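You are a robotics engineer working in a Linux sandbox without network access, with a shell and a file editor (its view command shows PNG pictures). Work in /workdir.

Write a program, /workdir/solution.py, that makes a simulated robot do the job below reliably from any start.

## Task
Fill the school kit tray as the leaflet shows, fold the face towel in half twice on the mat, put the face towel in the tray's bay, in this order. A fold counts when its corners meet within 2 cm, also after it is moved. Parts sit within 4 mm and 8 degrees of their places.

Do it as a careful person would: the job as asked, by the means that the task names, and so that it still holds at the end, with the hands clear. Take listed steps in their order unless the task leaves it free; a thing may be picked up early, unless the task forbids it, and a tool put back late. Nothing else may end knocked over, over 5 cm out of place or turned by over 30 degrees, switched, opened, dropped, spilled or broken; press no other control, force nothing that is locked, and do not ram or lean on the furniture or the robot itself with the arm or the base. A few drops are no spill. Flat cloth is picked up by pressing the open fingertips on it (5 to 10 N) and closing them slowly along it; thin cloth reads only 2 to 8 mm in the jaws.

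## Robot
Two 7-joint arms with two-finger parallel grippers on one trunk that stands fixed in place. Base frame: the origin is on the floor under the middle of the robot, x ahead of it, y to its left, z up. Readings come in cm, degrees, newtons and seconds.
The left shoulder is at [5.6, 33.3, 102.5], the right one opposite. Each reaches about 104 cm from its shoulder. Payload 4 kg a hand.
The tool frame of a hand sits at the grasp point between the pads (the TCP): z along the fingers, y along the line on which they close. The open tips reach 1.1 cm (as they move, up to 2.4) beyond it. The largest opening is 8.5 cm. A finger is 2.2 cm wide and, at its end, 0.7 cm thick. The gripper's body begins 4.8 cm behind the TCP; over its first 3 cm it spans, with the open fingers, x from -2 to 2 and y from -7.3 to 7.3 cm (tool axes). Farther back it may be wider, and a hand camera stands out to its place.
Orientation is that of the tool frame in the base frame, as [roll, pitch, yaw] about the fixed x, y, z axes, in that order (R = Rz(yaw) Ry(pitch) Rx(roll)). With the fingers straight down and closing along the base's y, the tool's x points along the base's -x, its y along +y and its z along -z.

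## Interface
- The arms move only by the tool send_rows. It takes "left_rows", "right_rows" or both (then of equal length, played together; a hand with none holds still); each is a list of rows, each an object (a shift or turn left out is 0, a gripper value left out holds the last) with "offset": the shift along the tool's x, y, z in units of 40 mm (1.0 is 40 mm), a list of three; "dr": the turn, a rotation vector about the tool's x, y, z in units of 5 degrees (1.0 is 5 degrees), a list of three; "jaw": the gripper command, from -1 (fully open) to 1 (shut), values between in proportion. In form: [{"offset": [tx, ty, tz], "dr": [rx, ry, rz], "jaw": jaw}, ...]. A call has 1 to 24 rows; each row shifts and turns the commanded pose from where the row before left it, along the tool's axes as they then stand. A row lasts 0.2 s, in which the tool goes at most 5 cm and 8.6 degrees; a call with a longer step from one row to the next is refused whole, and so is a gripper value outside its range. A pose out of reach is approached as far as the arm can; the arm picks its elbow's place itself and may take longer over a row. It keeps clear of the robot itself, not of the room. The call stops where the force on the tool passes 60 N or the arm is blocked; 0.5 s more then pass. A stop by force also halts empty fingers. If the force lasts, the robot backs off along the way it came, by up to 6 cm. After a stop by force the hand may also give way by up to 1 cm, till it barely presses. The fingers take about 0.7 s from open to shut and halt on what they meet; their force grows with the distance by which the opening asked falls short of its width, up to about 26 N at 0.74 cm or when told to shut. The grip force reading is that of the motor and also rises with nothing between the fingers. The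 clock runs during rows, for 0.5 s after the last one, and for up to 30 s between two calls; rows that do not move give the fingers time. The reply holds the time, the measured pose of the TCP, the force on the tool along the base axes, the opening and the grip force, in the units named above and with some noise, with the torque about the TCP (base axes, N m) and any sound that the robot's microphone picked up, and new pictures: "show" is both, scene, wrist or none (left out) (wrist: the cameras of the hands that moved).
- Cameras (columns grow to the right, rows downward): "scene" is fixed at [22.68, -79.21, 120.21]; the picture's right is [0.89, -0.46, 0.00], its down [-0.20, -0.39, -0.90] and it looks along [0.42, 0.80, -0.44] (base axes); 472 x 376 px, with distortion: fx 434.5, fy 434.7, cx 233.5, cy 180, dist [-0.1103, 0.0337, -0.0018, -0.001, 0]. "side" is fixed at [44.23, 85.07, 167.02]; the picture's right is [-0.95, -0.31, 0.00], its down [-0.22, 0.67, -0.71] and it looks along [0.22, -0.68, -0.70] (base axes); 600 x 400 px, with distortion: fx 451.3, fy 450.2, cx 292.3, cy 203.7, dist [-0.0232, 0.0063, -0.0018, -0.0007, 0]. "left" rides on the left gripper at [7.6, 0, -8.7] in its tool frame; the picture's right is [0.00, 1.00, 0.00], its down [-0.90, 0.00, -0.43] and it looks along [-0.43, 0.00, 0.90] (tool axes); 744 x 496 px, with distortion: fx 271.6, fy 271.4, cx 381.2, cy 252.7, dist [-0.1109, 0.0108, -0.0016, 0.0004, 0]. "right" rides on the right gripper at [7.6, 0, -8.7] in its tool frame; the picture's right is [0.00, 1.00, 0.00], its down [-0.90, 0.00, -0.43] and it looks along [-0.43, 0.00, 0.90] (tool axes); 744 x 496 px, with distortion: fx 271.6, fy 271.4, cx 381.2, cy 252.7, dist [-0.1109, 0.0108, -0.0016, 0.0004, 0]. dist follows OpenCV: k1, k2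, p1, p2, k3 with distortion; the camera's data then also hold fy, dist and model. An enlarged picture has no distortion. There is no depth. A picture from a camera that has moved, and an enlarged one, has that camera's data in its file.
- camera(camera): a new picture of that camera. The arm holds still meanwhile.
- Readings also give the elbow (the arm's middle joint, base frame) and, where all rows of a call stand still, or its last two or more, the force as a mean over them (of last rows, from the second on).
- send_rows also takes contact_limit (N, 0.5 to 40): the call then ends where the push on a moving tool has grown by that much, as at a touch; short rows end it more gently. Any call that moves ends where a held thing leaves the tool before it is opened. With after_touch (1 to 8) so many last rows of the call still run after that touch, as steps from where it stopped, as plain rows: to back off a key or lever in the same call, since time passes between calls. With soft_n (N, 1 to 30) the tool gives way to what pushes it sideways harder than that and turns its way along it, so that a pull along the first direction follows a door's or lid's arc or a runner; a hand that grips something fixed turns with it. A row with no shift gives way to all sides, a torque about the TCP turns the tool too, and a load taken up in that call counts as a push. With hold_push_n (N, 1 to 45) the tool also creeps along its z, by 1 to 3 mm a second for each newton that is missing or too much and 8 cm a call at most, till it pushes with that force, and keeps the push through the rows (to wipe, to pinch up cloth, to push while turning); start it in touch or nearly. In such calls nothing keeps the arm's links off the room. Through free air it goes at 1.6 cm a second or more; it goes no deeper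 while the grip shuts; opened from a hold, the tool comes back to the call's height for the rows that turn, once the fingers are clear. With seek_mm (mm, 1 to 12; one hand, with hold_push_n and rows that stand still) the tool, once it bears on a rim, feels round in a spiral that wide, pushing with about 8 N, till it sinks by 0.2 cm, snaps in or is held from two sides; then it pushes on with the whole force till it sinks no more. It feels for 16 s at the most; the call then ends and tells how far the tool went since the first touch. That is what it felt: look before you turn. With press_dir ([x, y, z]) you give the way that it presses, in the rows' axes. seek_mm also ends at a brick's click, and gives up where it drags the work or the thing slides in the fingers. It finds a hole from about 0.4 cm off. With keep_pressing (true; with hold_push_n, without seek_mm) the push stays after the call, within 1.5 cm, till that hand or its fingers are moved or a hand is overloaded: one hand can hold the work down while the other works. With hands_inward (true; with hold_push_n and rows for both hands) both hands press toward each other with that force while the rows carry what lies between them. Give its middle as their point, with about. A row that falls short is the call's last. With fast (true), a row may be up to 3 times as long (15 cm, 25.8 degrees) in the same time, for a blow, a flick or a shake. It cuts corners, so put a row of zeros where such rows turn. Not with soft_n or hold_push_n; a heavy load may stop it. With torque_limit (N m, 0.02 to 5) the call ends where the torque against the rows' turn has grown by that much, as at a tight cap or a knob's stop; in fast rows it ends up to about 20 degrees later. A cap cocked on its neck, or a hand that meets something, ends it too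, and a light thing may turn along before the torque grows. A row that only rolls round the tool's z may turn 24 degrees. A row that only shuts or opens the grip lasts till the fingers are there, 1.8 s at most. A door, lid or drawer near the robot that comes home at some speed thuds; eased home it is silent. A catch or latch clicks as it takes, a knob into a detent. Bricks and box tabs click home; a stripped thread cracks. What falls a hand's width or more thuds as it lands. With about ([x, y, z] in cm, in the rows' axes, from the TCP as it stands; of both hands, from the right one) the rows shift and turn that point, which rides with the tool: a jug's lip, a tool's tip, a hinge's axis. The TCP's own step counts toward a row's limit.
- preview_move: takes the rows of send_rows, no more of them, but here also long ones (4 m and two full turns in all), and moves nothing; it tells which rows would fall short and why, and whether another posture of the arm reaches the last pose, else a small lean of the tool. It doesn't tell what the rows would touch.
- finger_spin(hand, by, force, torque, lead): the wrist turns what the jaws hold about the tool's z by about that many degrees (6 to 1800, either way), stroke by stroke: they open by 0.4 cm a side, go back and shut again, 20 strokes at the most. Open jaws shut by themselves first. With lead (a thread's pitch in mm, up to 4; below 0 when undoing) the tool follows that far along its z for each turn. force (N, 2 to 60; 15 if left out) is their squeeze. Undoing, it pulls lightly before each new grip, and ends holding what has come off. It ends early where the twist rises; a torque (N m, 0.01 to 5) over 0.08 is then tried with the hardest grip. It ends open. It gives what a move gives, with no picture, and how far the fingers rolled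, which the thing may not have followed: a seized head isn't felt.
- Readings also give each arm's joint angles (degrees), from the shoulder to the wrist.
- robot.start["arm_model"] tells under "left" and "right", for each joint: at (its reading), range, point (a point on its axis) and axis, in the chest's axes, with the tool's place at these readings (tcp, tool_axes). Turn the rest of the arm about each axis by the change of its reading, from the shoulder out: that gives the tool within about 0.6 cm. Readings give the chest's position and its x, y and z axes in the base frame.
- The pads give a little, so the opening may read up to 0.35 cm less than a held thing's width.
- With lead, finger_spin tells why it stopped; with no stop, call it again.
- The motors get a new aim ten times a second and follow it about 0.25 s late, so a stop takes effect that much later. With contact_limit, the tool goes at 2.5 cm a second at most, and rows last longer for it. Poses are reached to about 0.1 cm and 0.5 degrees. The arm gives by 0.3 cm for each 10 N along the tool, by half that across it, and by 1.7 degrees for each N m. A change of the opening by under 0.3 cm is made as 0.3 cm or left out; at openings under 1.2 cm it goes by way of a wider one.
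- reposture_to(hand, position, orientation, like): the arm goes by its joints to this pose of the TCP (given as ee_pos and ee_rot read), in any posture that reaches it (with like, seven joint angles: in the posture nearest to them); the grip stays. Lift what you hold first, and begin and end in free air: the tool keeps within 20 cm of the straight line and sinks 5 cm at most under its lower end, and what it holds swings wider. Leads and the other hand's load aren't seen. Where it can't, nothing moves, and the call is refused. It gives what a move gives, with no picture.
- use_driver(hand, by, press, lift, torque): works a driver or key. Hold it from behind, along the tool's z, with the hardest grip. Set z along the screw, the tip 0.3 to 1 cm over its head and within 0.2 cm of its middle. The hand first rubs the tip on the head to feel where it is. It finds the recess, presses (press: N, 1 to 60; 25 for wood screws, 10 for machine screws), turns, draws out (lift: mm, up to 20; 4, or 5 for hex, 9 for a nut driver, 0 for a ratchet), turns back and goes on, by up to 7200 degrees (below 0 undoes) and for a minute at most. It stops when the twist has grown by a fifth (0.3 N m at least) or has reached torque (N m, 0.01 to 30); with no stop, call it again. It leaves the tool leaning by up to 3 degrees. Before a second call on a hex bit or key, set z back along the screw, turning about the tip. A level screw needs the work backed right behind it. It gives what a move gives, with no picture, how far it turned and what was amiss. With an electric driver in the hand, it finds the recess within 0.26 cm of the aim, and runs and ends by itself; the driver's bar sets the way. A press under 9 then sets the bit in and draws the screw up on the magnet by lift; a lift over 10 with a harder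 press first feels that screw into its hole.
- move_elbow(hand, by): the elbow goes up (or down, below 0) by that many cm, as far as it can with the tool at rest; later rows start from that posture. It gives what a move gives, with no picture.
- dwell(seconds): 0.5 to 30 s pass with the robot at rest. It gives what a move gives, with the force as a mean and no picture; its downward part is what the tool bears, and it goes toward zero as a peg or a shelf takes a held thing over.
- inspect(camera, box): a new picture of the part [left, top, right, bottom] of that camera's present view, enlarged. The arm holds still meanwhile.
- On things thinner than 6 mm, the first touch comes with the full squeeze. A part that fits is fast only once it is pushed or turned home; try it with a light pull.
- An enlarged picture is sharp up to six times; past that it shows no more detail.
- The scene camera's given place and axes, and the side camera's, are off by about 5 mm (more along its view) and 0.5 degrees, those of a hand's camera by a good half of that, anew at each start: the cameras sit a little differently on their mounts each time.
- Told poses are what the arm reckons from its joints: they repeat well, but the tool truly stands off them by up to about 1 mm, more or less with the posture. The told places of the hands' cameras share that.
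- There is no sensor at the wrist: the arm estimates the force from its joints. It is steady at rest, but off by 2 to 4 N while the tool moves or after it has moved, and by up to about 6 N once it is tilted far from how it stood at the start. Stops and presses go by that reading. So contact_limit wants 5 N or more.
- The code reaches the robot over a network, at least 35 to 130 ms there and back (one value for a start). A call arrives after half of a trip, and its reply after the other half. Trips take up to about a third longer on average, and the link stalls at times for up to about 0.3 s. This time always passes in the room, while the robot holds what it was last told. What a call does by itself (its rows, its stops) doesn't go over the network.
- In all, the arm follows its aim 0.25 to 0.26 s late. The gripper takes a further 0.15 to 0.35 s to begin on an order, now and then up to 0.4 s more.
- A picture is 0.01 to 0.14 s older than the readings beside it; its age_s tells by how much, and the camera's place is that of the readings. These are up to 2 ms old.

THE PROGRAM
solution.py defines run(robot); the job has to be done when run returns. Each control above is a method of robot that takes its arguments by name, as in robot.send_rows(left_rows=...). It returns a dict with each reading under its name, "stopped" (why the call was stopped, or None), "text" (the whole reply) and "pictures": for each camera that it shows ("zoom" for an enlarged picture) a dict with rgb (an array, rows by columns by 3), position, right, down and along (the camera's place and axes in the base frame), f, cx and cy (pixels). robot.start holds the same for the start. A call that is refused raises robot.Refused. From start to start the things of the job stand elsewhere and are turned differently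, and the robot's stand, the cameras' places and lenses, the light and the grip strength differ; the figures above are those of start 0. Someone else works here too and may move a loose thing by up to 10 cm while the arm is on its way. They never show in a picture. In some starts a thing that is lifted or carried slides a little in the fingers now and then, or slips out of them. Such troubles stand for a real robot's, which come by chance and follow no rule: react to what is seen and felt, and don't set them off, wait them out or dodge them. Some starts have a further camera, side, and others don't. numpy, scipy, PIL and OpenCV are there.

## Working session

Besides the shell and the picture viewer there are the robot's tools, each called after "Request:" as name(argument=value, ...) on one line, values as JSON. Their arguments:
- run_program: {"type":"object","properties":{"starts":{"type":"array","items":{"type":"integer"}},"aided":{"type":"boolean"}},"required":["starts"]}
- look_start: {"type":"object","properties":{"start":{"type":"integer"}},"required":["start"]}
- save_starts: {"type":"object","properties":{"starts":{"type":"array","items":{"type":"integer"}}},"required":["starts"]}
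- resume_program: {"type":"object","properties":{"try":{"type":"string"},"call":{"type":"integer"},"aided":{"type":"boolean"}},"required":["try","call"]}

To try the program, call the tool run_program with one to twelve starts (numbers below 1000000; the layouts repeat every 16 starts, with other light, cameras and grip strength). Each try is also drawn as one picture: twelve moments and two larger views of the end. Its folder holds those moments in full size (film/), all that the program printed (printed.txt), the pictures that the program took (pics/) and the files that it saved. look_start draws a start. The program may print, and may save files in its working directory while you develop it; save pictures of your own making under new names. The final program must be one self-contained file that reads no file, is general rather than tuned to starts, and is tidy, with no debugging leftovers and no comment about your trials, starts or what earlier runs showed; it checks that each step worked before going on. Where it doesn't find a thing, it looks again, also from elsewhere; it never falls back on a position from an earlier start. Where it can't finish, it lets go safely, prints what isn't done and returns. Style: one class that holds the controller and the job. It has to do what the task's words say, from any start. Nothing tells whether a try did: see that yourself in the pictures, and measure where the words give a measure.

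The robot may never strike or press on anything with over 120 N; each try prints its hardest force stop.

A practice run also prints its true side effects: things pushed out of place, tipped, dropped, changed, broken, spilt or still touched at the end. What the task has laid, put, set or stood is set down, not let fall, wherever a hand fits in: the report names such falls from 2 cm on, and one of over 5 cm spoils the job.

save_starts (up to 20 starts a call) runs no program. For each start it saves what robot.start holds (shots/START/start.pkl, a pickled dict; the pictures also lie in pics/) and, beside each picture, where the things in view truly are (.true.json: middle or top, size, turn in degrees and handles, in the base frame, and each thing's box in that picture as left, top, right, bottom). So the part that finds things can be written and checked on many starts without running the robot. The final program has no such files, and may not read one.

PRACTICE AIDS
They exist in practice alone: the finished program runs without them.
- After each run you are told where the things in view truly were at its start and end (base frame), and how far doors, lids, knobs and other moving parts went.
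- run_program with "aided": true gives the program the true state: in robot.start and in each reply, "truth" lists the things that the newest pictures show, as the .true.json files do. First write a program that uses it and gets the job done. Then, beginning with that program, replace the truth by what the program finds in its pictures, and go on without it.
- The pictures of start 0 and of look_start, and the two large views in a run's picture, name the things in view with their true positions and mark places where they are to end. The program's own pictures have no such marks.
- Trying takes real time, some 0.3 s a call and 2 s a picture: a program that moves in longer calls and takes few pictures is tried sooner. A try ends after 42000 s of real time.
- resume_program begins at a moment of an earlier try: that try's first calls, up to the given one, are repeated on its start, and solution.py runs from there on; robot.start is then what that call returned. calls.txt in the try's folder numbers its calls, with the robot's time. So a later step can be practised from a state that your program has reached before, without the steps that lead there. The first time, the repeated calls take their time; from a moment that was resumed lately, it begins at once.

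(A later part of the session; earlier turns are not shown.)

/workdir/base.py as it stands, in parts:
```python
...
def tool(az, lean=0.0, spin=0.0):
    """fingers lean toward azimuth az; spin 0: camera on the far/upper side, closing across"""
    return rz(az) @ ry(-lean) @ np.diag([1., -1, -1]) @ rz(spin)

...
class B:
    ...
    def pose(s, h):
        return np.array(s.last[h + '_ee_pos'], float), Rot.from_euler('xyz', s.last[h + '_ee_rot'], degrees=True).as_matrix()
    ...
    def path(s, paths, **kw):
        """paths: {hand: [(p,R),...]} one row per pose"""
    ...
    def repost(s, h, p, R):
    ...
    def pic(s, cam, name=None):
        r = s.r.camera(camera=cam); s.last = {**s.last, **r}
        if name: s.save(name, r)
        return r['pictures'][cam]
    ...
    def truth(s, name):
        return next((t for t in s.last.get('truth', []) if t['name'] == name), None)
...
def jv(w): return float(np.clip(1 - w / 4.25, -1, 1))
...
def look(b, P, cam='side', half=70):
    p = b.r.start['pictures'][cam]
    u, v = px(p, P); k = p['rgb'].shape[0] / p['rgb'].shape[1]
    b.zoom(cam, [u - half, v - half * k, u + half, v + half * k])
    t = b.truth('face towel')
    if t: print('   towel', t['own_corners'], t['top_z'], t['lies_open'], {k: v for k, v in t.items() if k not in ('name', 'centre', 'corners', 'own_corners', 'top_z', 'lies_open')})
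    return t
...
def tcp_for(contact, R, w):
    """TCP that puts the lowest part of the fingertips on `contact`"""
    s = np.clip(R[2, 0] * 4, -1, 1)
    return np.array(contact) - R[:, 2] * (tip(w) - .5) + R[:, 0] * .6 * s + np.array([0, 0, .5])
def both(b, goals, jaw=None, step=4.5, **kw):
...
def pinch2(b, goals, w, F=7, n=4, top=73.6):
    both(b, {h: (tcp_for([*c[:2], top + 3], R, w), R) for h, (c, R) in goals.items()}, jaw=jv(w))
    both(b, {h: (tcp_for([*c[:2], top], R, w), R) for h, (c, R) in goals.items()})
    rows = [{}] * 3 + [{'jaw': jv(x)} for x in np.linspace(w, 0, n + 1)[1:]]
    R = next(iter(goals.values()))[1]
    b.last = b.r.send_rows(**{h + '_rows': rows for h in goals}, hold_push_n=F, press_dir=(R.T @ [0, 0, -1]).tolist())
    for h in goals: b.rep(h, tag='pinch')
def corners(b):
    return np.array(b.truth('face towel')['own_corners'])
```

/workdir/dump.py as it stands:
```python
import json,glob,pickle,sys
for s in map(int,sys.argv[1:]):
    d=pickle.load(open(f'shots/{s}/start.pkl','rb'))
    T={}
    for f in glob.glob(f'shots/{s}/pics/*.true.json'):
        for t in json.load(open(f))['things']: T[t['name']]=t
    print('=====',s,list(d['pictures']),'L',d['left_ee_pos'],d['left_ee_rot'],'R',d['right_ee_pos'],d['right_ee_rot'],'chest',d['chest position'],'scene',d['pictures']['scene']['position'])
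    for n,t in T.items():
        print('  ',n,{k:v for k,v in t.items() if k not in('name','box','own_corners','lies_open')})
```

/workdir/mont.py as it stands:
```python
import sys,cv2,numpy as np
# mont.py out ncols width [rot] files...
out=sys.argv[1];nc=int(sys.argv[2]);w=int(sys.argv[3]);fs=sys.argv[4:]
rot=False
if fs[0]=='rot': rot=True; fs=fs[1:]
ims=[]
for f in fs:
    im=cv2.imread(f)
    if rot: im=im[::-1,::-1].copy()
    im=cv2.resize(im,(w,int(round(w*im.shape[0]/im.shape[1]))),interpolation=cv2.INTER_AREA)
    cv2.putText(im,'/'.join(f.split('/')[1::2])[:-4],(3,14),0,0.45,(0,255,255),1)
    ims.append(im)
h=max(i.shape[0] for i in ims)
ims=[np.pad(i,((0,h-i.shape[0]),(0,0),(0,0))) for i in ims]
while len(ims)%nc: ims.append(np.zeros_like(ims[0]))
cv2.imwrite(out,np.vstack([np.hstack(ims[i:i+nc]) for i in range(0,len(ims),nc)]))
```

Request:
run_program(starts=[5,13,14,1], aided=true)

```text
start 5: the program ran to its end; ended at 45 s after 19 calls; force stops 0; side effects: none; picture: runs/007_start5/film.png
truly, at the start (base frame, cm): crayon box middle [75.2, 49.1, 77.7], turned -162.0 degrees; yellow squared notebook middle [70.4, 36.2, 80.6], turned -109.0 degrees; eraser middle [61.9, 45.5, 75.8], turned -98.0 degrees; pencil tube middle [59.9, 54.2, 78.0], turned 66.0 degrees; glue stick middle [66.1, 44.6, 77.2], turned -92.0 degrees; highlighter middle [69.6, 49.3, 77.5], turned -86.0 degrees; face towel middle [71.3, 8.2, 73.3], its own corners [[55.7, 24.0, 73.3], [55.6, -6.3, 73.4], [86.0, -6.9, 73.3], [86.0, 23.3, 73.6]], 100% lying open; mat top [71.6, 10.5, 73.0], turned -90.0 degrees; tray's bay top [65.6, -21.0, 73.4], turned -90.0 degrees; kit tray middle [70.6, -21.0, 74.7], turned -90.0 degrees; tall riser middle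 [18.0, 95.5, 79.0], turned 0.0 degrees; purple notebook pack middle [17.5, 103.5, 83.9], turned 0.0 degrees; tall riser middle [4.0, 95.5, 79.0], turned 0.0 degrees; blue notebook pack middle [17.5, 109.5, 83.9], turned 0.0 degrees
truly, at the end (base frame, cm): crayon box middle [75.2, 49.1, 77.7], turned -162.0 degrees; yellow squared notebook middle [70.4, 36.2, 80.6], turned -109.0 degrees; eraser middle [61.9, 45.5, 75.8], turned -98.0 degrees; pencil tube middle [59.9, 54.2, 78.0], turned 66.0 degrees; glue stick middle [66.1, 44.6, 77.2], turned -92.0 degrees; highlighter middle [69.6, 49.3, 77.5], turned -86.0 degrees; face towel middle [58.2, 7.5, 71.7], its own corners [[50.2, 25.0, 65.6], [50.6, -4.4, 61.4], [69.0, -9.5, 73.3], [73.4, 20.4, 73.6]], 76% lying open; mat top [71.6, 10.5, 73.0], turned -90.0 degrees; tray's bay top [65.6, -21.0, 73.4], turned -90.0 degrees; notebook stand middle [70.4, 36.2, 74.6], turned -109.0 degrees
A
repost right at [57.96 -4.49 95.01] err [-0.04  0.01  0.01] [-0.   0.2  0.1] F [0.9, 0.2, -0.2] w 8.5 0.0 q [30, 43, 4, 60, -3, 77, -27] t 9.4 
repost left at [ 55.    25.48 100.04] err [ 0.   -0.02  0.04] [ 0.2 -0.  -0.1] F [1.0, 1.2, -0.2] w 8.5 0.1 q [0, 28, -14, 78, 7, 74, -14] t 15.8 
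pinch left at [55.58 22.94 75.75]  F [1.4, -1.3, 7.2] w 0.66 3.8 q [42, 56, 30, 136, 3, -49, -35] t 27.3 
pinch right at [55.48 -5.23 75.72]  F [0.3, 2.8, 7.0] w 0.63 19.3 q [77, 62, 47, 119, 6, -19, -67] t 27.3 
   towel [[56.3, 22.9, 74.1], [55.9, -5.7, 73.1], [85.1, -6.9, 73.3], [85.7, 23.4, 73.6]] 74.2 1.0 {}
!! left at [49.18 23.92 83.68] err [ 4.48 -0.63 -1.57] [0.21 0.1  0.31] F [3.3, -1.5, 1.4] w 0.66 3.7 q [-23, 79, -86, 145, -55, -103, 59] t 37.0  left hand out of reach, approached as far as the arm can: row 4 (row 4: joint 4 at its end (1 is at the shoulder); short by 0.8 cm and 0.0 degrees)
!! right at [48.46 -4.47 83.84] err [ 3.76 -0.92 -1.41] [-0.21  0.2  -0.21] F [0.4, 0.5, 0.6] w 0.56 18.1 q [83, 44, 41, 126, -51, -13, -4] t 37.0  left hand out of reach, approached as far as the arm can: row 4 (row 4: joint 4 at its end (1 is at the shoulder); short by 0.8 cm and 0.0 degrees)
   towel [[49.8, 24.1, 82.1], [48.9, -4.9, 81.1], [74.9, -7.9, 73.3], [76.9, 22.3, 73.6]] 82.2 0.91 {}
 left at [48.96 23.88 83.96] err [-26.94   2.63   6.78] [  0.36 -44.4    0.31] F [2.4, -1.5, 0.1] w 0.28 25.8 q [-23, 77, -86, 145, -57, -102, 58] t 38.6  left hand out of reach, approached as far as the arm can: row 1 (row 1: joint 4 at its end (1 is at the shoulder); short by 3.1 cm and 2.0 degrees)
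 right at [46.14 -3.71 85.52] err [-27.76   3.14   8.34] [ -0.02 -42.9    0.15] F [-0.3, 0.7, 0.2] w 0.32 11.2 q [92, 43, 50, 126, -56, -4, -1] t 38.6  left hand out of reach, approached as far as the arm can: row 1 (row 1: joint 4 at its end (1 is at the shoulder); short by 3.1 cm and 2.0 degrees)
   towel [[49.6, 23.9, 82.4], [46.5, -3.8, 82.8], [70.3, -9.4, 73.3], [74.9, 20.5, 73.6]] 83.8 0.86 {}
   towel [[50.2, 25.0, 65.6], [50.6, -4.4, 61.4], [69.0, -9.5, 73.3], [73.4, 20.4, 73.6]] 73.7 0.76 {}
real 197.46571564674377

start 13: the program ran to its end; ended at 47 s after 19 calls; force stops 0; side effects: none; picture: runs/007_start13/film.png
truly, at the start (base frame, cm): crayon box middle [59.8, 51.5, 77.7], turned 126.0 degrees; yellow squared notebook middle [75.4, 35.7, 80.6], turned -59.0 degrees; eraser middle [64.2, 35.3, 75.8], turned -108.0 degrees; pencil tube middle [76.8, 47.1, 78.0], turned -54.0 degrees; glue stick middle [61.4, 27.9, 77.2], turned -107.0 degrees; highlighter middle [70.8, 48.4, 77.5], turned -125.0 degrees; face towel middle [69.4, 4.6, 73.3], its own corners [[53.5, 20.1, 73.3], [54.0, -10.1, 73.4], [84.3, -10.3, 73.3], [83.9, 19.9, 73.6]], 100% lying open; mat top [71.6, 5.5, 73.0], turned -90.0 degrees; tray's bay top [65.6, -26.0, 73.4], turned -90.0 degrees; kit tray middle [70.6, -26.0, 74.7], turned -90.0 degrees; tall riser middle [18.0, 90.5, 79.0], turned 0.0 degrees; purple notebook pack middle [17.5, 98.5, 83.9], turned 0.0 degrees; blue notebook pack middle [17.5, 104.5, 83.9], turned 0.0 degrees; tall riser middle [4.0, 90.5, 79.0], turned 0.0 degrees
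truly, at the end (base frame, cm): crayon box middle [59.8, 51.5, 77.7], turned 126.0 degrees; yellow squared notebook middle [75.4, 35.7, 80.6], turned -59.0 degrees; eraser middle [64.2, 35.3, 75.8], turned -108.0 degrees; pencil tube middle [76.8, 47.1, 78.0], turned -54.0 degrees; glue stick middle [61.4, 27.9, 77.2], turned -107.0 degrees; highlighter middle [70.8, 48.4, 77.5], turned -125.0 degrees; face towel middle [64.6, 12.5, 73.7], its own corners [[68.9, 28.2, 76.1], [50.9, 5.8, 73.9], [77.0, -2.0, 73.3], [71.9, 27.8, 73.6]], 66% lying open; mat top [71.6, 5.5, 73.0], turned -90.0 degrees; tray's bay top [65.6, -26.0, 73.4], turned -90.0 degrees; notebook stand middle [75.4, 35.7, 74.6], turned -59.0 degrees; kit tray middle [70.6, -26.0, 74.7], turned -90.0 degrees; leaflet middle [102.0, 8.0, 86.3], turned -93.0 degrees
-2.1, 7.2] w 0.28 42.5 q [52, 55, 29, 135, -9, -43, -35] t 27.8 
pinch right at [53.86 -7.87 75.58]  F [0.0, 1.0, 8.2] w 0.84 7.5 q [77, 63, 48, 125, 8, -25, -68] t 27.8 
   towel [[53.4, 17.7, 73.2], [55.1, -9.0, 73.1], [83.7, -10.1, 73.3], [83.2, 20.1, 73.6]] 74.4 1.0 {}
!! left at [52.07 18.29 79.25] err [ 0.74  0.18 -3.  ] [0.43 0.7  0.42] F [5.0, -1.7, -2.0] w 0.28 42.3 q [54, 47, 31, 138, -8, -37, -32] t 29.1 stopped in row 4 (right hand): the held thing left the tool; the commanded pose is now the measured one stopped in row 4 (right hand): the held thing left the tool; the commanded pose is now the measured one
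!! right at [52.53 -8.26 79.06] err [ 0.77 -0.17 -3.19] [-0.36  0.4   0.15] F [0.9, 0.9, -4.4] w 0.0 17.5 q [79, 56, 50, 126, 10, -20, -66] t 29.1 stopped in row 4 (right hand): the held thing left the tool; the commanded pose is now the measured one stopped in row 4 (right hand): the held thing left the tool; the commanded pose is now the measured one
!! left at [45.38 18.12 84.83] err [ 0.68 -0.18 -0.42] [ 0.21  0.2  -0.09] F [7.2, 0.7, -3.6] w 0.28 43.1 q [-7, 74, -86, 145, -65, -108, 44] t 36.0  left hand out of reach, approached as far as the arm can: row 7 (row 7: joint 4 at its end (1 is at the shoulder); short by 0.8 cm and 0.0 degrees)
!! right at [44.68 -7.31 85.29] err [-0.02 -0.01  0.04] [ 0.  -0.1  0.2] F [2.1, 0.1, -4.1] w 0.0 35.1 q [95, 44, 55, 134, -10, -11, -47] t 36.0  left hand out of reach, approached as far as the arm can: row 7 (row 7: joint 4 at its end (1 is at the shoulder); short by 0.8 cm and 0.0 degrees)
   towel [[45.3, 18.2, 82.4], [48.2, -6.0, 71.4], [77.5, -1.8, 73.3], [70.8, 27.7, 73.6]] 83.1 0.95 {}
 left at [68.51 25.51 78.04] err [-1.29 -0.24  0.86] [ 0.21 -2.2   0.3 ] F [3.5, -0.5, -1.5] w 0.28 42.8 q [-19, 84, -88, 64, -95, -90, 135] t 41.4  right hand out of reach, approached as far as the arm can: row 19 (row 19: joint 4 at its end (1 is at the shoulder); short by 1.4 cm and 2.0 degrees)
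 right at [73.79 -0.65 78.57] err [-2.71 -0.8   1.39] [ 0.09 -3.9  -0.3 ] F [1.5, 0.1, -1.0] w 0.0 34.6 q [26, 83, 18, 2, -16, 91, -26] t 41.4  right hand out of reach, approached as far as the arm can: row 19 (row 19: joint 4 at its end (1 is at the shoulder); short by 1.4 cm and 2.0 degrees)
   towel [[66.7, 25.6, 76.3], [50.9, 5.8, 73.9], [77.0, -2.0, 73.3], [71.9, 27.8, 73.6]] 76.3 0.66 {}
   towel [[68.9, 28.2, 76.1], [50.9, 5.8, 73.9], [77.0, -2.0, 73.3], [71.9, 27.8, 73.6]] 76.1 0.66 {}
real 212.35780715942383

start 14: the program ran to its end; ended at 39 s after 19 calls; force stops 0; side effects: none; picture: runs/007_start14/film.png
truly, at the start (base frame, cm): crayon box middle [57.0, 25.9, 77.7], turned -162.0 degrees; yellow squared notebook middle [79.3, 32.8, 80.6], turned -64.0 degrees; eraser middle [73.0, 45.2, 75.8], turned -72.0 degrees; pencil tube middle [63.9, 51.0, 78.0], turned -29.0 degrees; glue stick middle [66.5, 29.3, 77.2], turned -67.0 degrees; highlighter middle [66.7, 40.0, 77.5], turned -84.0 degrees; face towel middle [74.3, 2.7, 73.3], its own corners [[58.0, 17.8, 73.3], [59.2, -12.4, 73.4], [89.6, -11.8, 73.3], [88.4, 18.4, 73.6]], 100% lying open; mat top [71.6, 5.5, 73.0], turned -90.0 degrees; tray's bay top [65.6, -26.0, 73.4], turned -90.0 degrees; tall riser middle [18.0, 90.5, 79.0], turned 0.0 degrees
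truly, at the end (base frame, cm): crayon box middle [57.0, 25.9, 77.7], turned -162.0 degrees; yellow squared notebook middle [79.3, 32.8, 80.6], turned -64.0 degrees; eraser middle [73.0, 45.2, 75.8], turned -72.0 degrees; pencil tube middle [63.9, 51.0, 78.0], turned -29.0 degrees; glue stick middle [66.5, 29.3, 77.2], turned -67.0 degrees; highlighter middle [66.7, 40.0, 77.5], turned -84.0 degrees; face towel middle [64.7, -2.6, 73.8], its own corners [[49.9, 5.4, 73.4], [68.6, -16.5, 76.3], [72.8, -17.4, 74.4], [76.8, 11.7, 73.6]], 66% lying open; mat top [71.6, 5.5, 73.0], turned -90.0 degrees; tray's bay top [66.7, -27.8, 73.4], turned -88.0 degrees; kit tray middle [71.7, -27.7, 74.7], turned -88.0 degrees; notebook stand middle [79.3, 32.8, 74.6], turned -64.0 degrees; leaflet middle [99.8, 16.3, 86.3], turned -88.0 degrees
C
repost right at [57.99 -9.53 94.99] err [-0.01 -0.03 -0.01] [-0.1 -0.   0.1] F [0.3, 0.4, -0.2] w 8.52 0.0 q [26, 40, 3, 67, -2, 74, -23] t 8.9 
repost left at [ 54.97  20.51 100.03] err [-0.03  0.01  0.03] [ 0.  -0.1  0.1] F [-0.2, -0.4, -0.3] w 8.52 0.0 q [3, 30, -18, 76, 9, 75, -22] t 15.1 
pinch left at [58.79 16.97 75.71]  F [-0.5, -0.3, 6.9] w 0.36 5.9 q [24, 45, 4, 106, 26, 12, -49] t 25.2 
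pinch right at [ 60.   -11.31  75.8 ]  F [-2.3, 1.8, 7.4] w 0.24 13.0 q [32, 47, 9, 100, 5, 14, -29] t 25.2 
   towel [[58.4, 17.1, 73.1], [60.1, -11.1, 73.7], [88.7, -12.1, 73.3], [88.4, 18.1, 73.6]] 74.4 1.0 {}
!! left at [57.53 17.04 79.23] err [ 0.88  0.01 -3.24] [ 0.38 -0.1   1.24] F [0.7, -1.3, 1.3] w 0.0 18.0 q [23, 40, 2, 107, 26, 16, -47] t 26.4 stopped in row 3 (left hand): the held thing left the tool; the commanded pose is now the measured one stopped in row 3 (left hand): the held thing left the tool; the commanded pose is now the measured one
!! right at [ 58.65 -11.67  79.01] err [ 0.86 -0.1  -3.46] [-0.1   0.3   0.87] F [-1.9, 1.2, -1.4] w 0.24 13.7 q [33, 43, 10, 101, 5, 19, -30] t 26.4 stopped in row 3 (left hand): the held thing left the tool; the commanded pose is now the measured one stopped in row 3 (left hand): the held thing left the tool; the commanded pose is now the measured one
   towel [[48.3, 17.4, 71.6], [45.6, -8.5, 83.4], [71.0, -15.7, 75.9], [77.5, 10.9, 73.6]] 83.4 0.95 {}
 left at [76.31 11.63 77.25] err [-0.11  0.02 -0.02] [-0.09  0.   -0.23] F [-0.6, -0.5, 2.3] w 0.0 17.9 q [17, 61, -7, 61, 19, 40, -31] t 34.2 
 right at [ 69.87 -15.87  78.46] err [-0.05  0.54  1.19] [0.38 0.   0.24] F [-11.5, 3.8, 18.4] w 0.19 21.9 q [21, 51, 7, 82, 1, 28, -18] t 34.2 
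   towel [[49.9, 5.4, 73.4], [70.0, -15.7, 76.4], [72.9, -16.3, 75.7], [76.8, 11.7, 73.6]] 76.4 0.64 {}
   towel [[49.9, 5.4, 73.4], [68.6, -16.5, 76.3], [72.8, -17.4, 74.4], [76.8, 11.7, 73.6]] 76.3 0.66 {}
real 160.9806034564972

start 1: the program ran to its end; ended at 39 s after 19 calls; force stops 0; side effects: none; picture: runs/007_start1/film.png
truly, at the start (base frame, cm): crayon box middle [75.8, 33.5, 77.7], turned -37.0 degrees; yellow squared notebook middle [75.5, 17.6, 80.6], turned -102.0 degrees; eraser middle [65.7, 31.4, 75.8], turned -125.0 degrees; pencil tube middle [63.0, 19.2, 78.0], turned -68.0 degrees; glue stick middle [69.6, 28.6, 77.2], turned -91.0 degrees; highlighter middle [66.8, 36.1, 77.5], turned -115.0 degrees; face towel middle [72.4, -8.8, 73.3], its own corners [[55.9, 6.0, 73.3], [57.6, -24.2, 73.4], [88.0, -23.0, 73.3], [86.2, 7.1, 73.6]], 100% lying open; mat top [71.6, -4.5, 73.0], turned -90.0 degrees; tray's bay top [65.6, -36.0, 73.4], turned -90.0 degrees; tall riser middle [18.0, 80.5, 79.0], turned 0.0 degrees; purple notebook pack middle [17.5, 88.5, 83.9], turned 0.0 degrees; blue notebook pack middle [17.5, 94.5, 83.9], turned 0.0 degrees
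truly, at the end (base frame, cm): crayon box middle [75.8, 33.5, 77.7], turned -37.0 degrees; yellow squared notebook middle [75.5, 17.6, 80.6], turned -102.0 degrees; eraser middle [65.7, 31.4, 75.8], turned -125.0 degrees; pencil tube middle [63.0, 19.2, 78.0], turned -68.0 degrees; glue stick middle [69.6, 28.6, 77.2], turned -91.0 degrees; highlighter middle [66.8, 36.1, 77.5], turned -115.0 degrees; face towel middle [71.9, -8.8, 73.3], its own corners [[55.5, 5.9, 73.3], [57.2, -23.9, 73.4], [87.2, -23.0, 73.3], [85.5, 7.2, 73.6]], 100% lying open; mat top [71.6, -4.5, 73.0], turned -90.0 degrees; tray's bay top [65.6, -36.0, 73.4], turned -90.0 degrees; notebook stand middle [75.5, 17.6, 74.6], turned -102.0 degrees; kit tray middle [70.6, -36.0, 74.7], turned -90.0 degrees; leaflet middle [99.2, 3.5, 86.3], turned -85.0 degrees
D
repost right at [ 57.98 -19.5   95.  ] err [-0.02  0.    0.  ] [ 0.2 -0.1  0.3] F [0.1, -1.6, 0.3] w 8.52 0.0 q [14, 35, 0, 75, 0, 69, -14] t 8.6 
repost left at [ 54.99  10.48 100.03] err [-0.01 -0.02  0.03] [0.2 0.1 0.1] F [0.9, 0.2, -0.2] w 8.52 0.1 q [24, 34, -2, 68, 1, 78, -26] t 14.8 
pinch left at [56.99  4.93 75.72]  F [0.9, -1.4, 6.9] w 0.0 28.3 q [24, 55, -10, 76, 11, 50, 6] t 25.6 
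pinch right at [ 58.62 -23.19  75.7 ]  F [0.7, 0.7, 7.3] w 0.0 33.4 q [5, 50, -10, 87, 12, 43, 29] t 25.6 
   towel [[55.9, 6.0, 73.2], [57.9, -24.1, 73.1], [87.2, -23.1, 73.3], [85.5, 7.2, 73.6]] 74.1 0.98 {}
   towel [[55.5, 5.9, 73.3], [57.2, -23.9, 73.4], [87.2, -23.0, 73.3], [85.5, 7.2, 73.6]] 73.6 1.0 {}
 left at [74.05  7.02 81.97] err [-10.45   1.     4.79] [ 0.07 -0.21 -0.1 ] F [-1.3, 0.1, -0.2] w 0.0 27.8 q [21, 81, -9, 2, 9, 97, 24] t 33.5  left hand out of reach, approached as far as the arm can: row 15 (row 15: joint 4 at its end (1 is at the shoulder); short by 1.0 cm and 0.0 degrees)
 right at [ 76.15 -20.99  81.56] err [-10.05   0.83   4.38] [ 0.07  0.07 -0.2 ] F [-2.2, -1.3, 2.0] w 0.0 33.4 q [8, 72, -9, 24, 8, 84, 33] t 33.5  left hand out of reach, approached as far as the arm can: row 15 (row 15: joint 4 at its end (1 is at the shoulder); short by 1.0 cm and 0.0 degrees)
   towel [[55.5, 5.9, 73.3], [57.2, -23.9, 73.4], [87.2, -23.0, 73.3], [85.5, 7.2, 73.6]] 73.6 1.0 {}
!! left at [73.77  7.08 84.91] err [-0.24  0.08 -1.03] [-0.07 -0.49  0.  ] F [-1.5, -1.1, -0.6] w 2.0 0.0 q [21, 79, -3, 2, 3, 99, 24] t 36.3  left hand out of reach, approached as far as the arm can: row 4 (row 4: joint 4 at its end (1 is at the shoulder); short by 1.1 cm and 0.0 degrees)
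!! right at [ 76.14 -21.1   85.58] err [ 0.02 -0.09 -0.01] [0. 0. 0.] F [0.2, -1.0, 0.5] w 2.0 0.1 q [8, 71, -9, 18, 8, 91, 34] t 36.3  left hand out of reach, approached as far as the arm can: row 4 (row 4: joint 4 at its end (1 is at the shoulder); short by 1.1 cm and 0.0 degrees)
   towel [[55.5, 5.9, 73.3], [57.2, -23.9, 73.4], [87.2, -23.0, 73.3], [85.5, 7.2, 73.6]] 73.6 1.0 {}
real 129.13779044151306
```

```bash
cd /workdir; python3 mont.py v/m.png 4 490 $(for s in 5 13 14 1; do ls runs/007_start$s/pics/*zoom.png | head -1; done) $(for s in 5 13 14 1; do ls runs/007_start$s/pics/*zoom.png | sed -n 2p; done) $(for s in 5 13; do ls runs/007_start$s/pics/01?_{left,right}.png | grep -v -e 018 -e 019; done)
```

```text
(no output)
```

View /workdir/v/m.png

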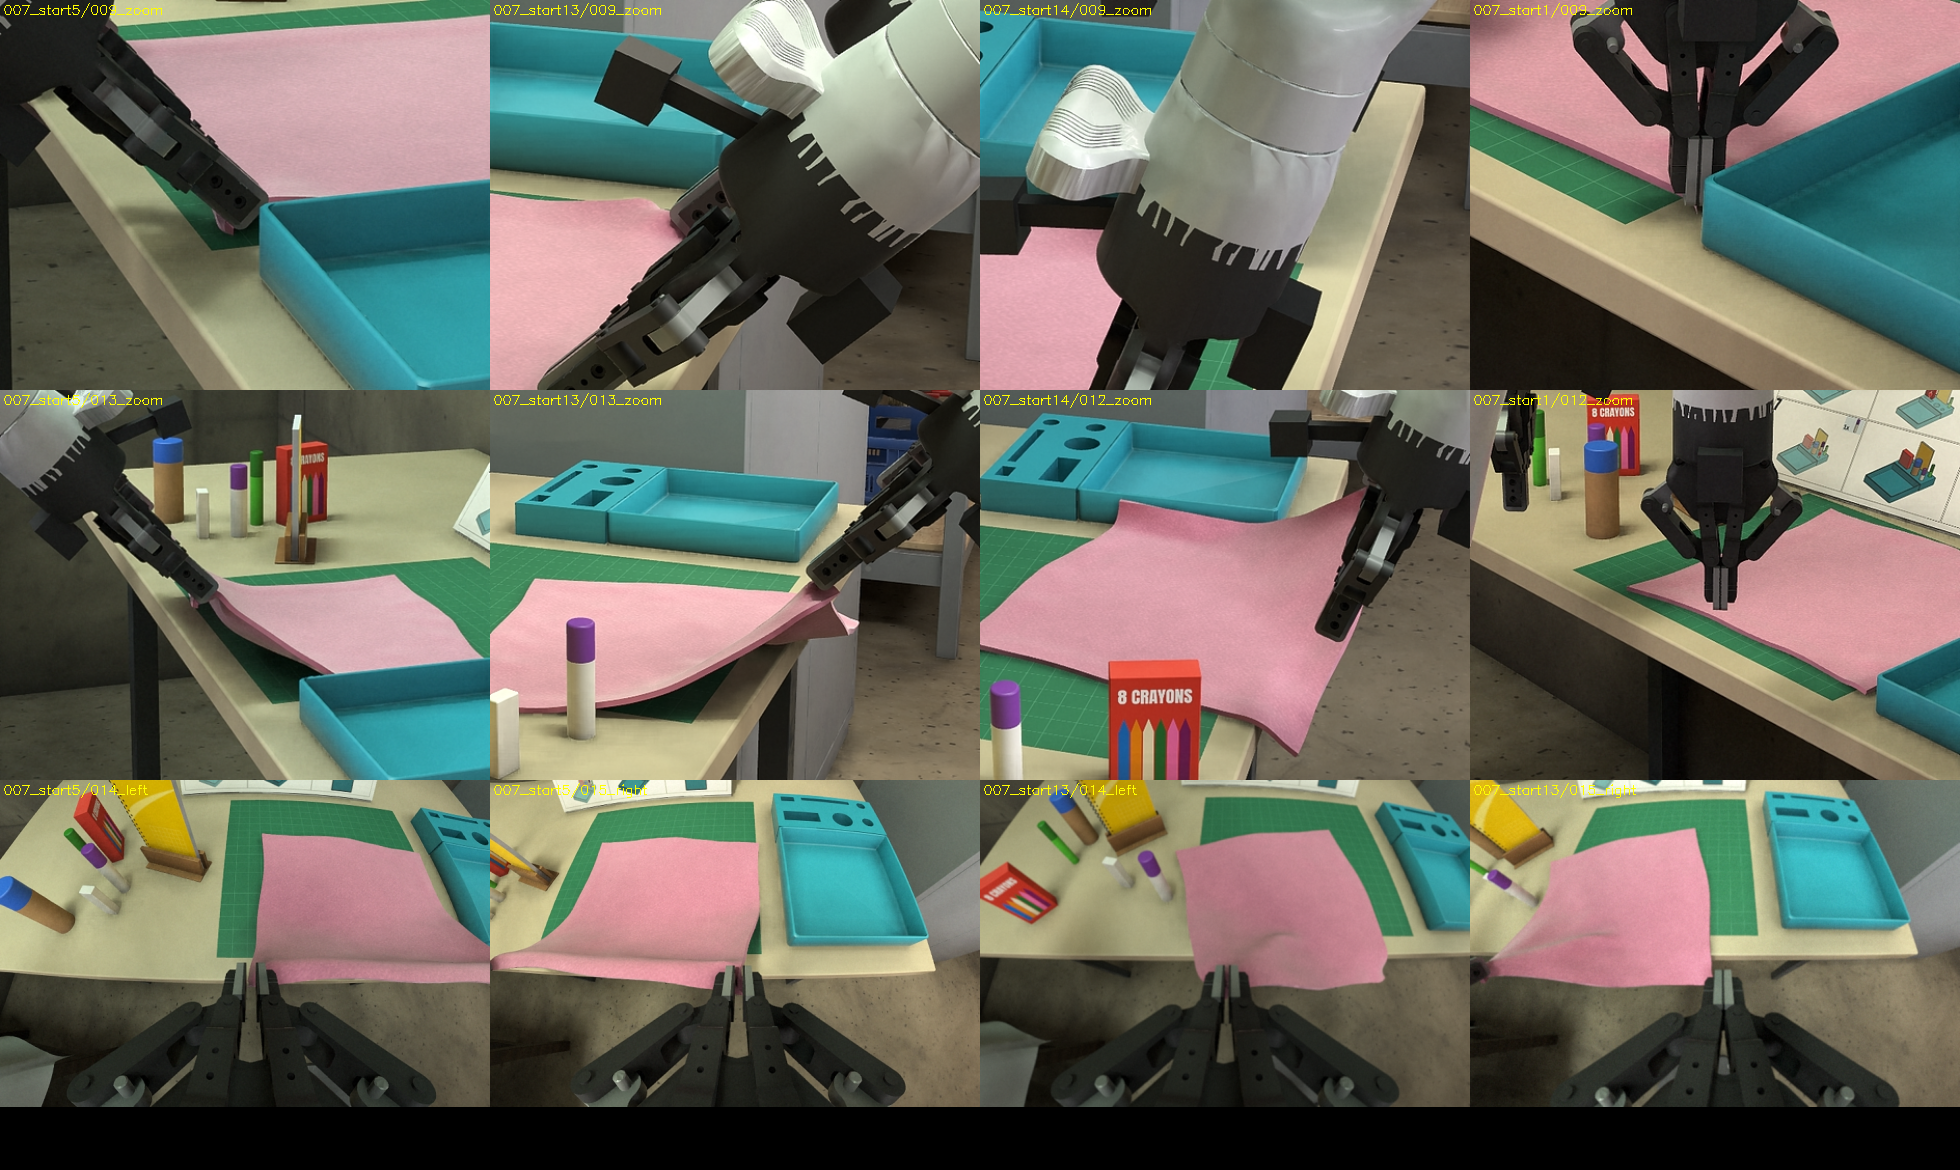

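Request:
save_starts(starts=[21,37,53,69,85,101,117,133,149,165,181])

```text
shots/21: start.pkl, pics/000_scene.true.json, pics/000_right.true.json, pics/000_left.true.json, pics/000_side.true.json
shots/37: start.pkl, pics/000_scene.true.json, pics/000_right.true.json, pics/000_left.true.json, pics/000_side.true.json
shots/53: start.pkl, pics/000_scene.true.json, pics/000_right.true.json, pics/000_left.true.json, pics/000_side.true.json
shots/69: start.pkl, pics/000_scene.true.json, pics/000_right.true.json, pics/000_left.true.json, pics/000_side.true.json
shots/85: start.pkl, pics/000_scene.true.json, pics/000_right.true.json, pics/000_left.true.json, pics/000_side.true.json
shots/101: start.pkl, pics/000_scene.true.json, pics/000_right.true.json, pics/000_left.true.json, pics/000_side.true.json
shots/117: start.pkl, pics/000_scene.true.json, pics/000_right.true.json, pics/000_left.true.json, pics/000_side.true.json
shots/133: start.pkl, pics/000_scene.true.json, pics/000_right.true.json, pics/000_left.true.json, pics/000_side.true.json
shots/149: start.pkl, pics/000_scene.true.json, pics/000_right.true.json, pics/000_left.true.json, pics/000_side.true.json
shots/165: start.pkl, pics/000_scene.true.json, pics/000_right.true.json, pics/000_left.true.json, pics/000_side.true.json
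shots/181: start.pkl, pics/000_scene.true.json, pics/000_right.true.json, pics/000_left.true.json, pics/000_side.true.json
```

```bash
cd /workdir; python3 - <<'E'
import pickle
keys={}
for i,s in enumerate([5,21,37,53,69,85,101,117,133,149,165,181]):
    d=pickle.load(open(f'shots/{s}/start.pkl','rb')); p=d['pictures']
    keys[round(p['left']['cx']+1000*p['left']['f'],1)]=i
    print(s,list(p),p['scene']['position'],p['scene']['rgb'].shape,p['left']['rgb'].shape,p['left']['f'],p['left']['cx'],p['right']['f'],p['left']['position'],d['left_ee_pos'])
open('base.py','a').write(f'''
def variant(robot):
    p = robot.start['pictures']['left']
    return {keys}[round(p['cx'] + 1000 * p['f'], 1)]
_log = open('log.txt', 'w'); say = print
def print(*a): say(*a, file=_log, flush=True)
''')
E
python3 dump.py 21 37 | grep -e towel -e === -e eraser
```

```text
5 ['scene', 'right', 'left', 'side'] [  23.54 -111.44  116.08] (376, 472, 3) (496, 744, 3) 271.6 381.2 271.6 [ 24.42  72.34 110.66] [32.06, 72.38, 102.03]
21 ['scene', 'right', 'left', 'side'] [ 43.54 -75.23 109.06] (376, 472, 3) (496, 744, 3) 271.6 381.2 271.6 [ 48.59  42.52 106.67] [56.26, 42.49, 98.04]
37 ['scene', 'right', 'left', 'side'] [ 25.8  -64.9  123.27] (376, 472, 3) (496, 744, 3) 271.6 381.2 271.6 [ 47.93  35.19 107.93] [55.56, 35.2, 99.31]
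53 ['scene', 'right', 'left', 'side'] [ 10.72 -74.35 111.68] (376, 472, 3) (496, 744, 3) 271.6 381.2 271.6 [ 17.36  61.97 116.07] [24.98, 62.0, 107.44]
69 ['scene', 'right', 'left', 'side'] [ 22.21 111.55 125.56] (376, 472, 3) (496, 744, 3) 271.6 381.2 271.6 [ 24.22  72.24 108.9 ] [31.88, 72.26, 100.25]
85 ['scene', 'right', 'left', 'side'] [ 11.4  -67.93 112.41] (376, 472, 3) (496, 744, 3) 271.6 381.2 271.6 [ 25.03  72.33 107.51] [32.68, 72.39, 98.87]
101 ['scene', 'right', 'left', 'side'] [ 24.43 -71.53 124.93] (376, 472, 3) (496, 744, 3) 271.6 381.2 271.6 [ 25.21  71.69 113.24] [32.82, 71.65, 104.62]
117 ['scene', 'right', 'left', 'side'] [-13.49 130.78 120.98] (376, 472, 3) (496, 744, 3) 271.6 381.2 271.6 [ 17.34  61.96 115.95] [24.93, 61.93, 107.29]
133 ['scene', 'right', 'left', 'side'] [ 20.09 108.92 113.94] (376, 472, 3) (496, 744, 3) 271.6 381.2 271.6 [ 17.44  62.02 113.93] [25.04, 61.99, 105.33]
149 ['scene', 'right', 'left', 'side'] [ 37.03 -73.22 110.87] (376, 472, 3) (496, 744, 3) 271.6 381.2 271.6 [ 44.34  35.16 106.66] [51.95, 35.18, 98.04]
165 ['scene', 'right', 'left', 'side'] [ 13.79 104.06 121.32] (376, 472, 3) (496, 744, 3) 271.6 381.2 271.6 [ 17.33  61.95 114.47] [24.96, 61.91, 105.87]
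181 ['scene', 'right', 'left', 'side'] [ 42.46  98.37 119.15] (376, 472, 3) (496, 744, 3) 271.6 381.2 271.6 [ 43.62  36.06 111.89] [51.26, 36.09, 103.26]
===== 21 ['scene', 'right', 'left', 'side'] L [56.26, 42.49, 98.04] [180.0, 0.1, -180.0] R [37.52, -2.82, 104.67] [-180.0, 0.0, 180.0] chest [-0.01, -0.01, 102.48] scene [ 43.54 -75.23 109.06]
   eraser {'centre': [61.9, 45.5, 75.8], 'size': [2.2, 1.3, 5.6], 'yaw': -98.0, 'tilt': 0, 'foot_top_z': [73.0, 78.6]}
   face towel {'centre': [71.3, 8.2, 73.3], 'corners': [[86.0, 23.3, 73.6], [55.7, 24.0, 73.3], [55.6, -6.3, 73.4], [86.0, -6.9, 73.3]], 'top_z': 73.6}
===== 37 ['scene', 'right', 'left', 'side'] L [55.56, 35.2, 99.31] [-179.9, 0.1, -180.0] R [53.4, -10.32, 100.58] [179.9, 0.1, 180.0] chest [0.0, 0.02, 102.49] scene [ 25.8  -64.9  123.27]
   eraser {'centre': [61.9, 45.5, 75.8], 'size': [2.2, 1.3, 5.6], 'yaw': -98.0, 'tilt': 0, 'foot_top_z': [73.0, 78.6]}
   face towel {'centre': [71.3, 8.2, 73.3], 'corners': [[86.0, 23.3, 73.6], [55.7, 24.0, 73.3], [55.6, -6.3, 73.4], [86.0, -6.9, 73.3]], 'top_z': 73.6}
```

```bash
cd /workdir; python3 - <<'E'
import pickle,re
s=open('base.py').read(); s=s[:s.index('\ndef variant')]
keys={}
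for i,n in enumerate([5,21,37,53,69,85,101,117,133,149,165,181]):
    d=pickle.load(open(f'shots/{n}/start.pkl','rb')); keys[float(d['pictures']['scene']['position'][0])]=i
s+=f'''
def variant(robot):
    return {keys}[float(robot.start['pictures']['scene']['position'][0])]
_log = open('log.txt', 'w'); say = print
def print(*a): say(*a, file=_log, flush=True)
'''
open('base.py','w').write(s)
E
cat base.py > solution.py; cat >> solution.py <<'E'

def run(robot):
    b = B(robot); t0 = time.time()
    var = variant(robot); under = var >= 4
    w, iv, iu, lean, spin = [(4.5, 2.6, 1.0, 35, 0), (4.5, 1.6, 1.0, 35, 0), (4.5, 1.2, 1.6, 0, -90), (4.5, 1.6, 1.6, 0, -45)][var % 4]
    if under and lean: lean = 25
    C = corners(b); mat = np.array(b.truth('mat')['top'])
    ev = C[0] - C[1]; ev[2] = 0; L = np.linalg.norm(ev); ev /= L; eu = np.array([ev[1], -ev[0], 0]); az = np.degrees(np.arctan2(eu[1], eu[0]))
    b.repost('left', [55, mat[1] + 25, 100], tool(0, 0, 0))
    b.repost('right', [58, mat[1] - 15, 95], tool(0, 0, 0))
    sg = {'left': 1, 'right': -1}
    c0 = {'left': C[0] + iu * eu - iv * ev, 'right': C[1] + iu * eu + iv * ev}
    pinch2(b, {h: (c0[h], tool(az, lean, spin * sg[h])) for h in sg}, w)
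    look(b, C[1] + [0, 0, 2], 'scene', 45)
    half = L / 2 - iv - .2
    def P(h, x, y, z, lean):
        R = tool(0, lean, spin * sg[h]); return tcp_for([x, y + sg[h] * half, z], R, 0), R
    def run_path(pts, step=1.6):
        pts = np.array(pts, float); d = np.r_[0, np.cumsum(np.linalg.norm(np.diff(pts[:, :3], axis=0), axis=1))]
        ss = np.linspace(0, d[-1], int(d[-1] / step) + 2)[1:]
        b.path({h: [P(h, *[np.interp(s, d, pts[:, k]) for k in range(4)]) for s in ss] for h in sg})
    x0 = (c0['left'][0] + c0['right'][0]) / 2; y0 = (c0['left'][1] + c0['right'][1]) / 2; y = mat[1]
    if not under:
        run_path([[x0, y0, 73.2, lean], [x0 - 1, y0, 78, lean], [49, y, 86, lean * .7]])
        look(b, [mat[0] - 15, mat[1], 78], 'scene', 80)
        C = corners(b); x1 = (C[2, 0] + C[3, 0]) / 2 - iu; y1 = (C[2, 1] + C[3, 1]) / 2
        run_path([[49, y, 86, lean * .7], [x1 - 14, y1, 86, lean * .4], [x1 - 6, y1, 81.5, lean * .1], [x1 - 1.5, y1, 77, 0], [x1, y1, 74.5, 0]])
    else:
        run_path([[x0, y0, 73.2, lean], [x0 + 2, y0, 80, lean], [58, y, 97, lean], [54, y, 105, lean]], 2.5)
        run_path([[54, y, 105, lean], [57, y, 102.5, lean], [72, y, 86, lean]], 2)
        look(b, [mat[0] - 10, mat[1], 80], 'scene', 80)
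        b.pic('left'); b.pic('right')
        C = corners(b); x1 = (C[2, 0] + C[3, 0]) / 2 + iu; y1 = (C[2, 1] + C[3, 1]) / 2
        run_path([[72, y, 86, lean], [x1 + 6, y1, 81.5, lean], [x1 + 1.5, y1, 77, lean], [x1, y1, 74.5, lean]])
    look(b, [mat[0] - 7, mat[1], 76], 'scene', 80)
    b.last = robot.send_rows(left_rows=[{'jaw': jv(3)}], right_rows=[{'jaw': jv(3)}])
    both(b, {h: (b.pose(h)[0] + [0, 0, 4], b.pose(h)[1]) for h in sg}, step=1)
    both(b, {h: ([58, y + sg[h] * 17, 95], tool(0, 20)) for h in sg})
    t = look(b, [mat[0] - 7, mat[1], 75], 'scene', 80)
    b.pic('left'); b.pic('right')
    C = corners(b); say(var, C[0] - C[3], C[1] - C[2], t['lies_open'], t['top_z'], round(time.time() - t0))
E
```

```text
(no output)
```

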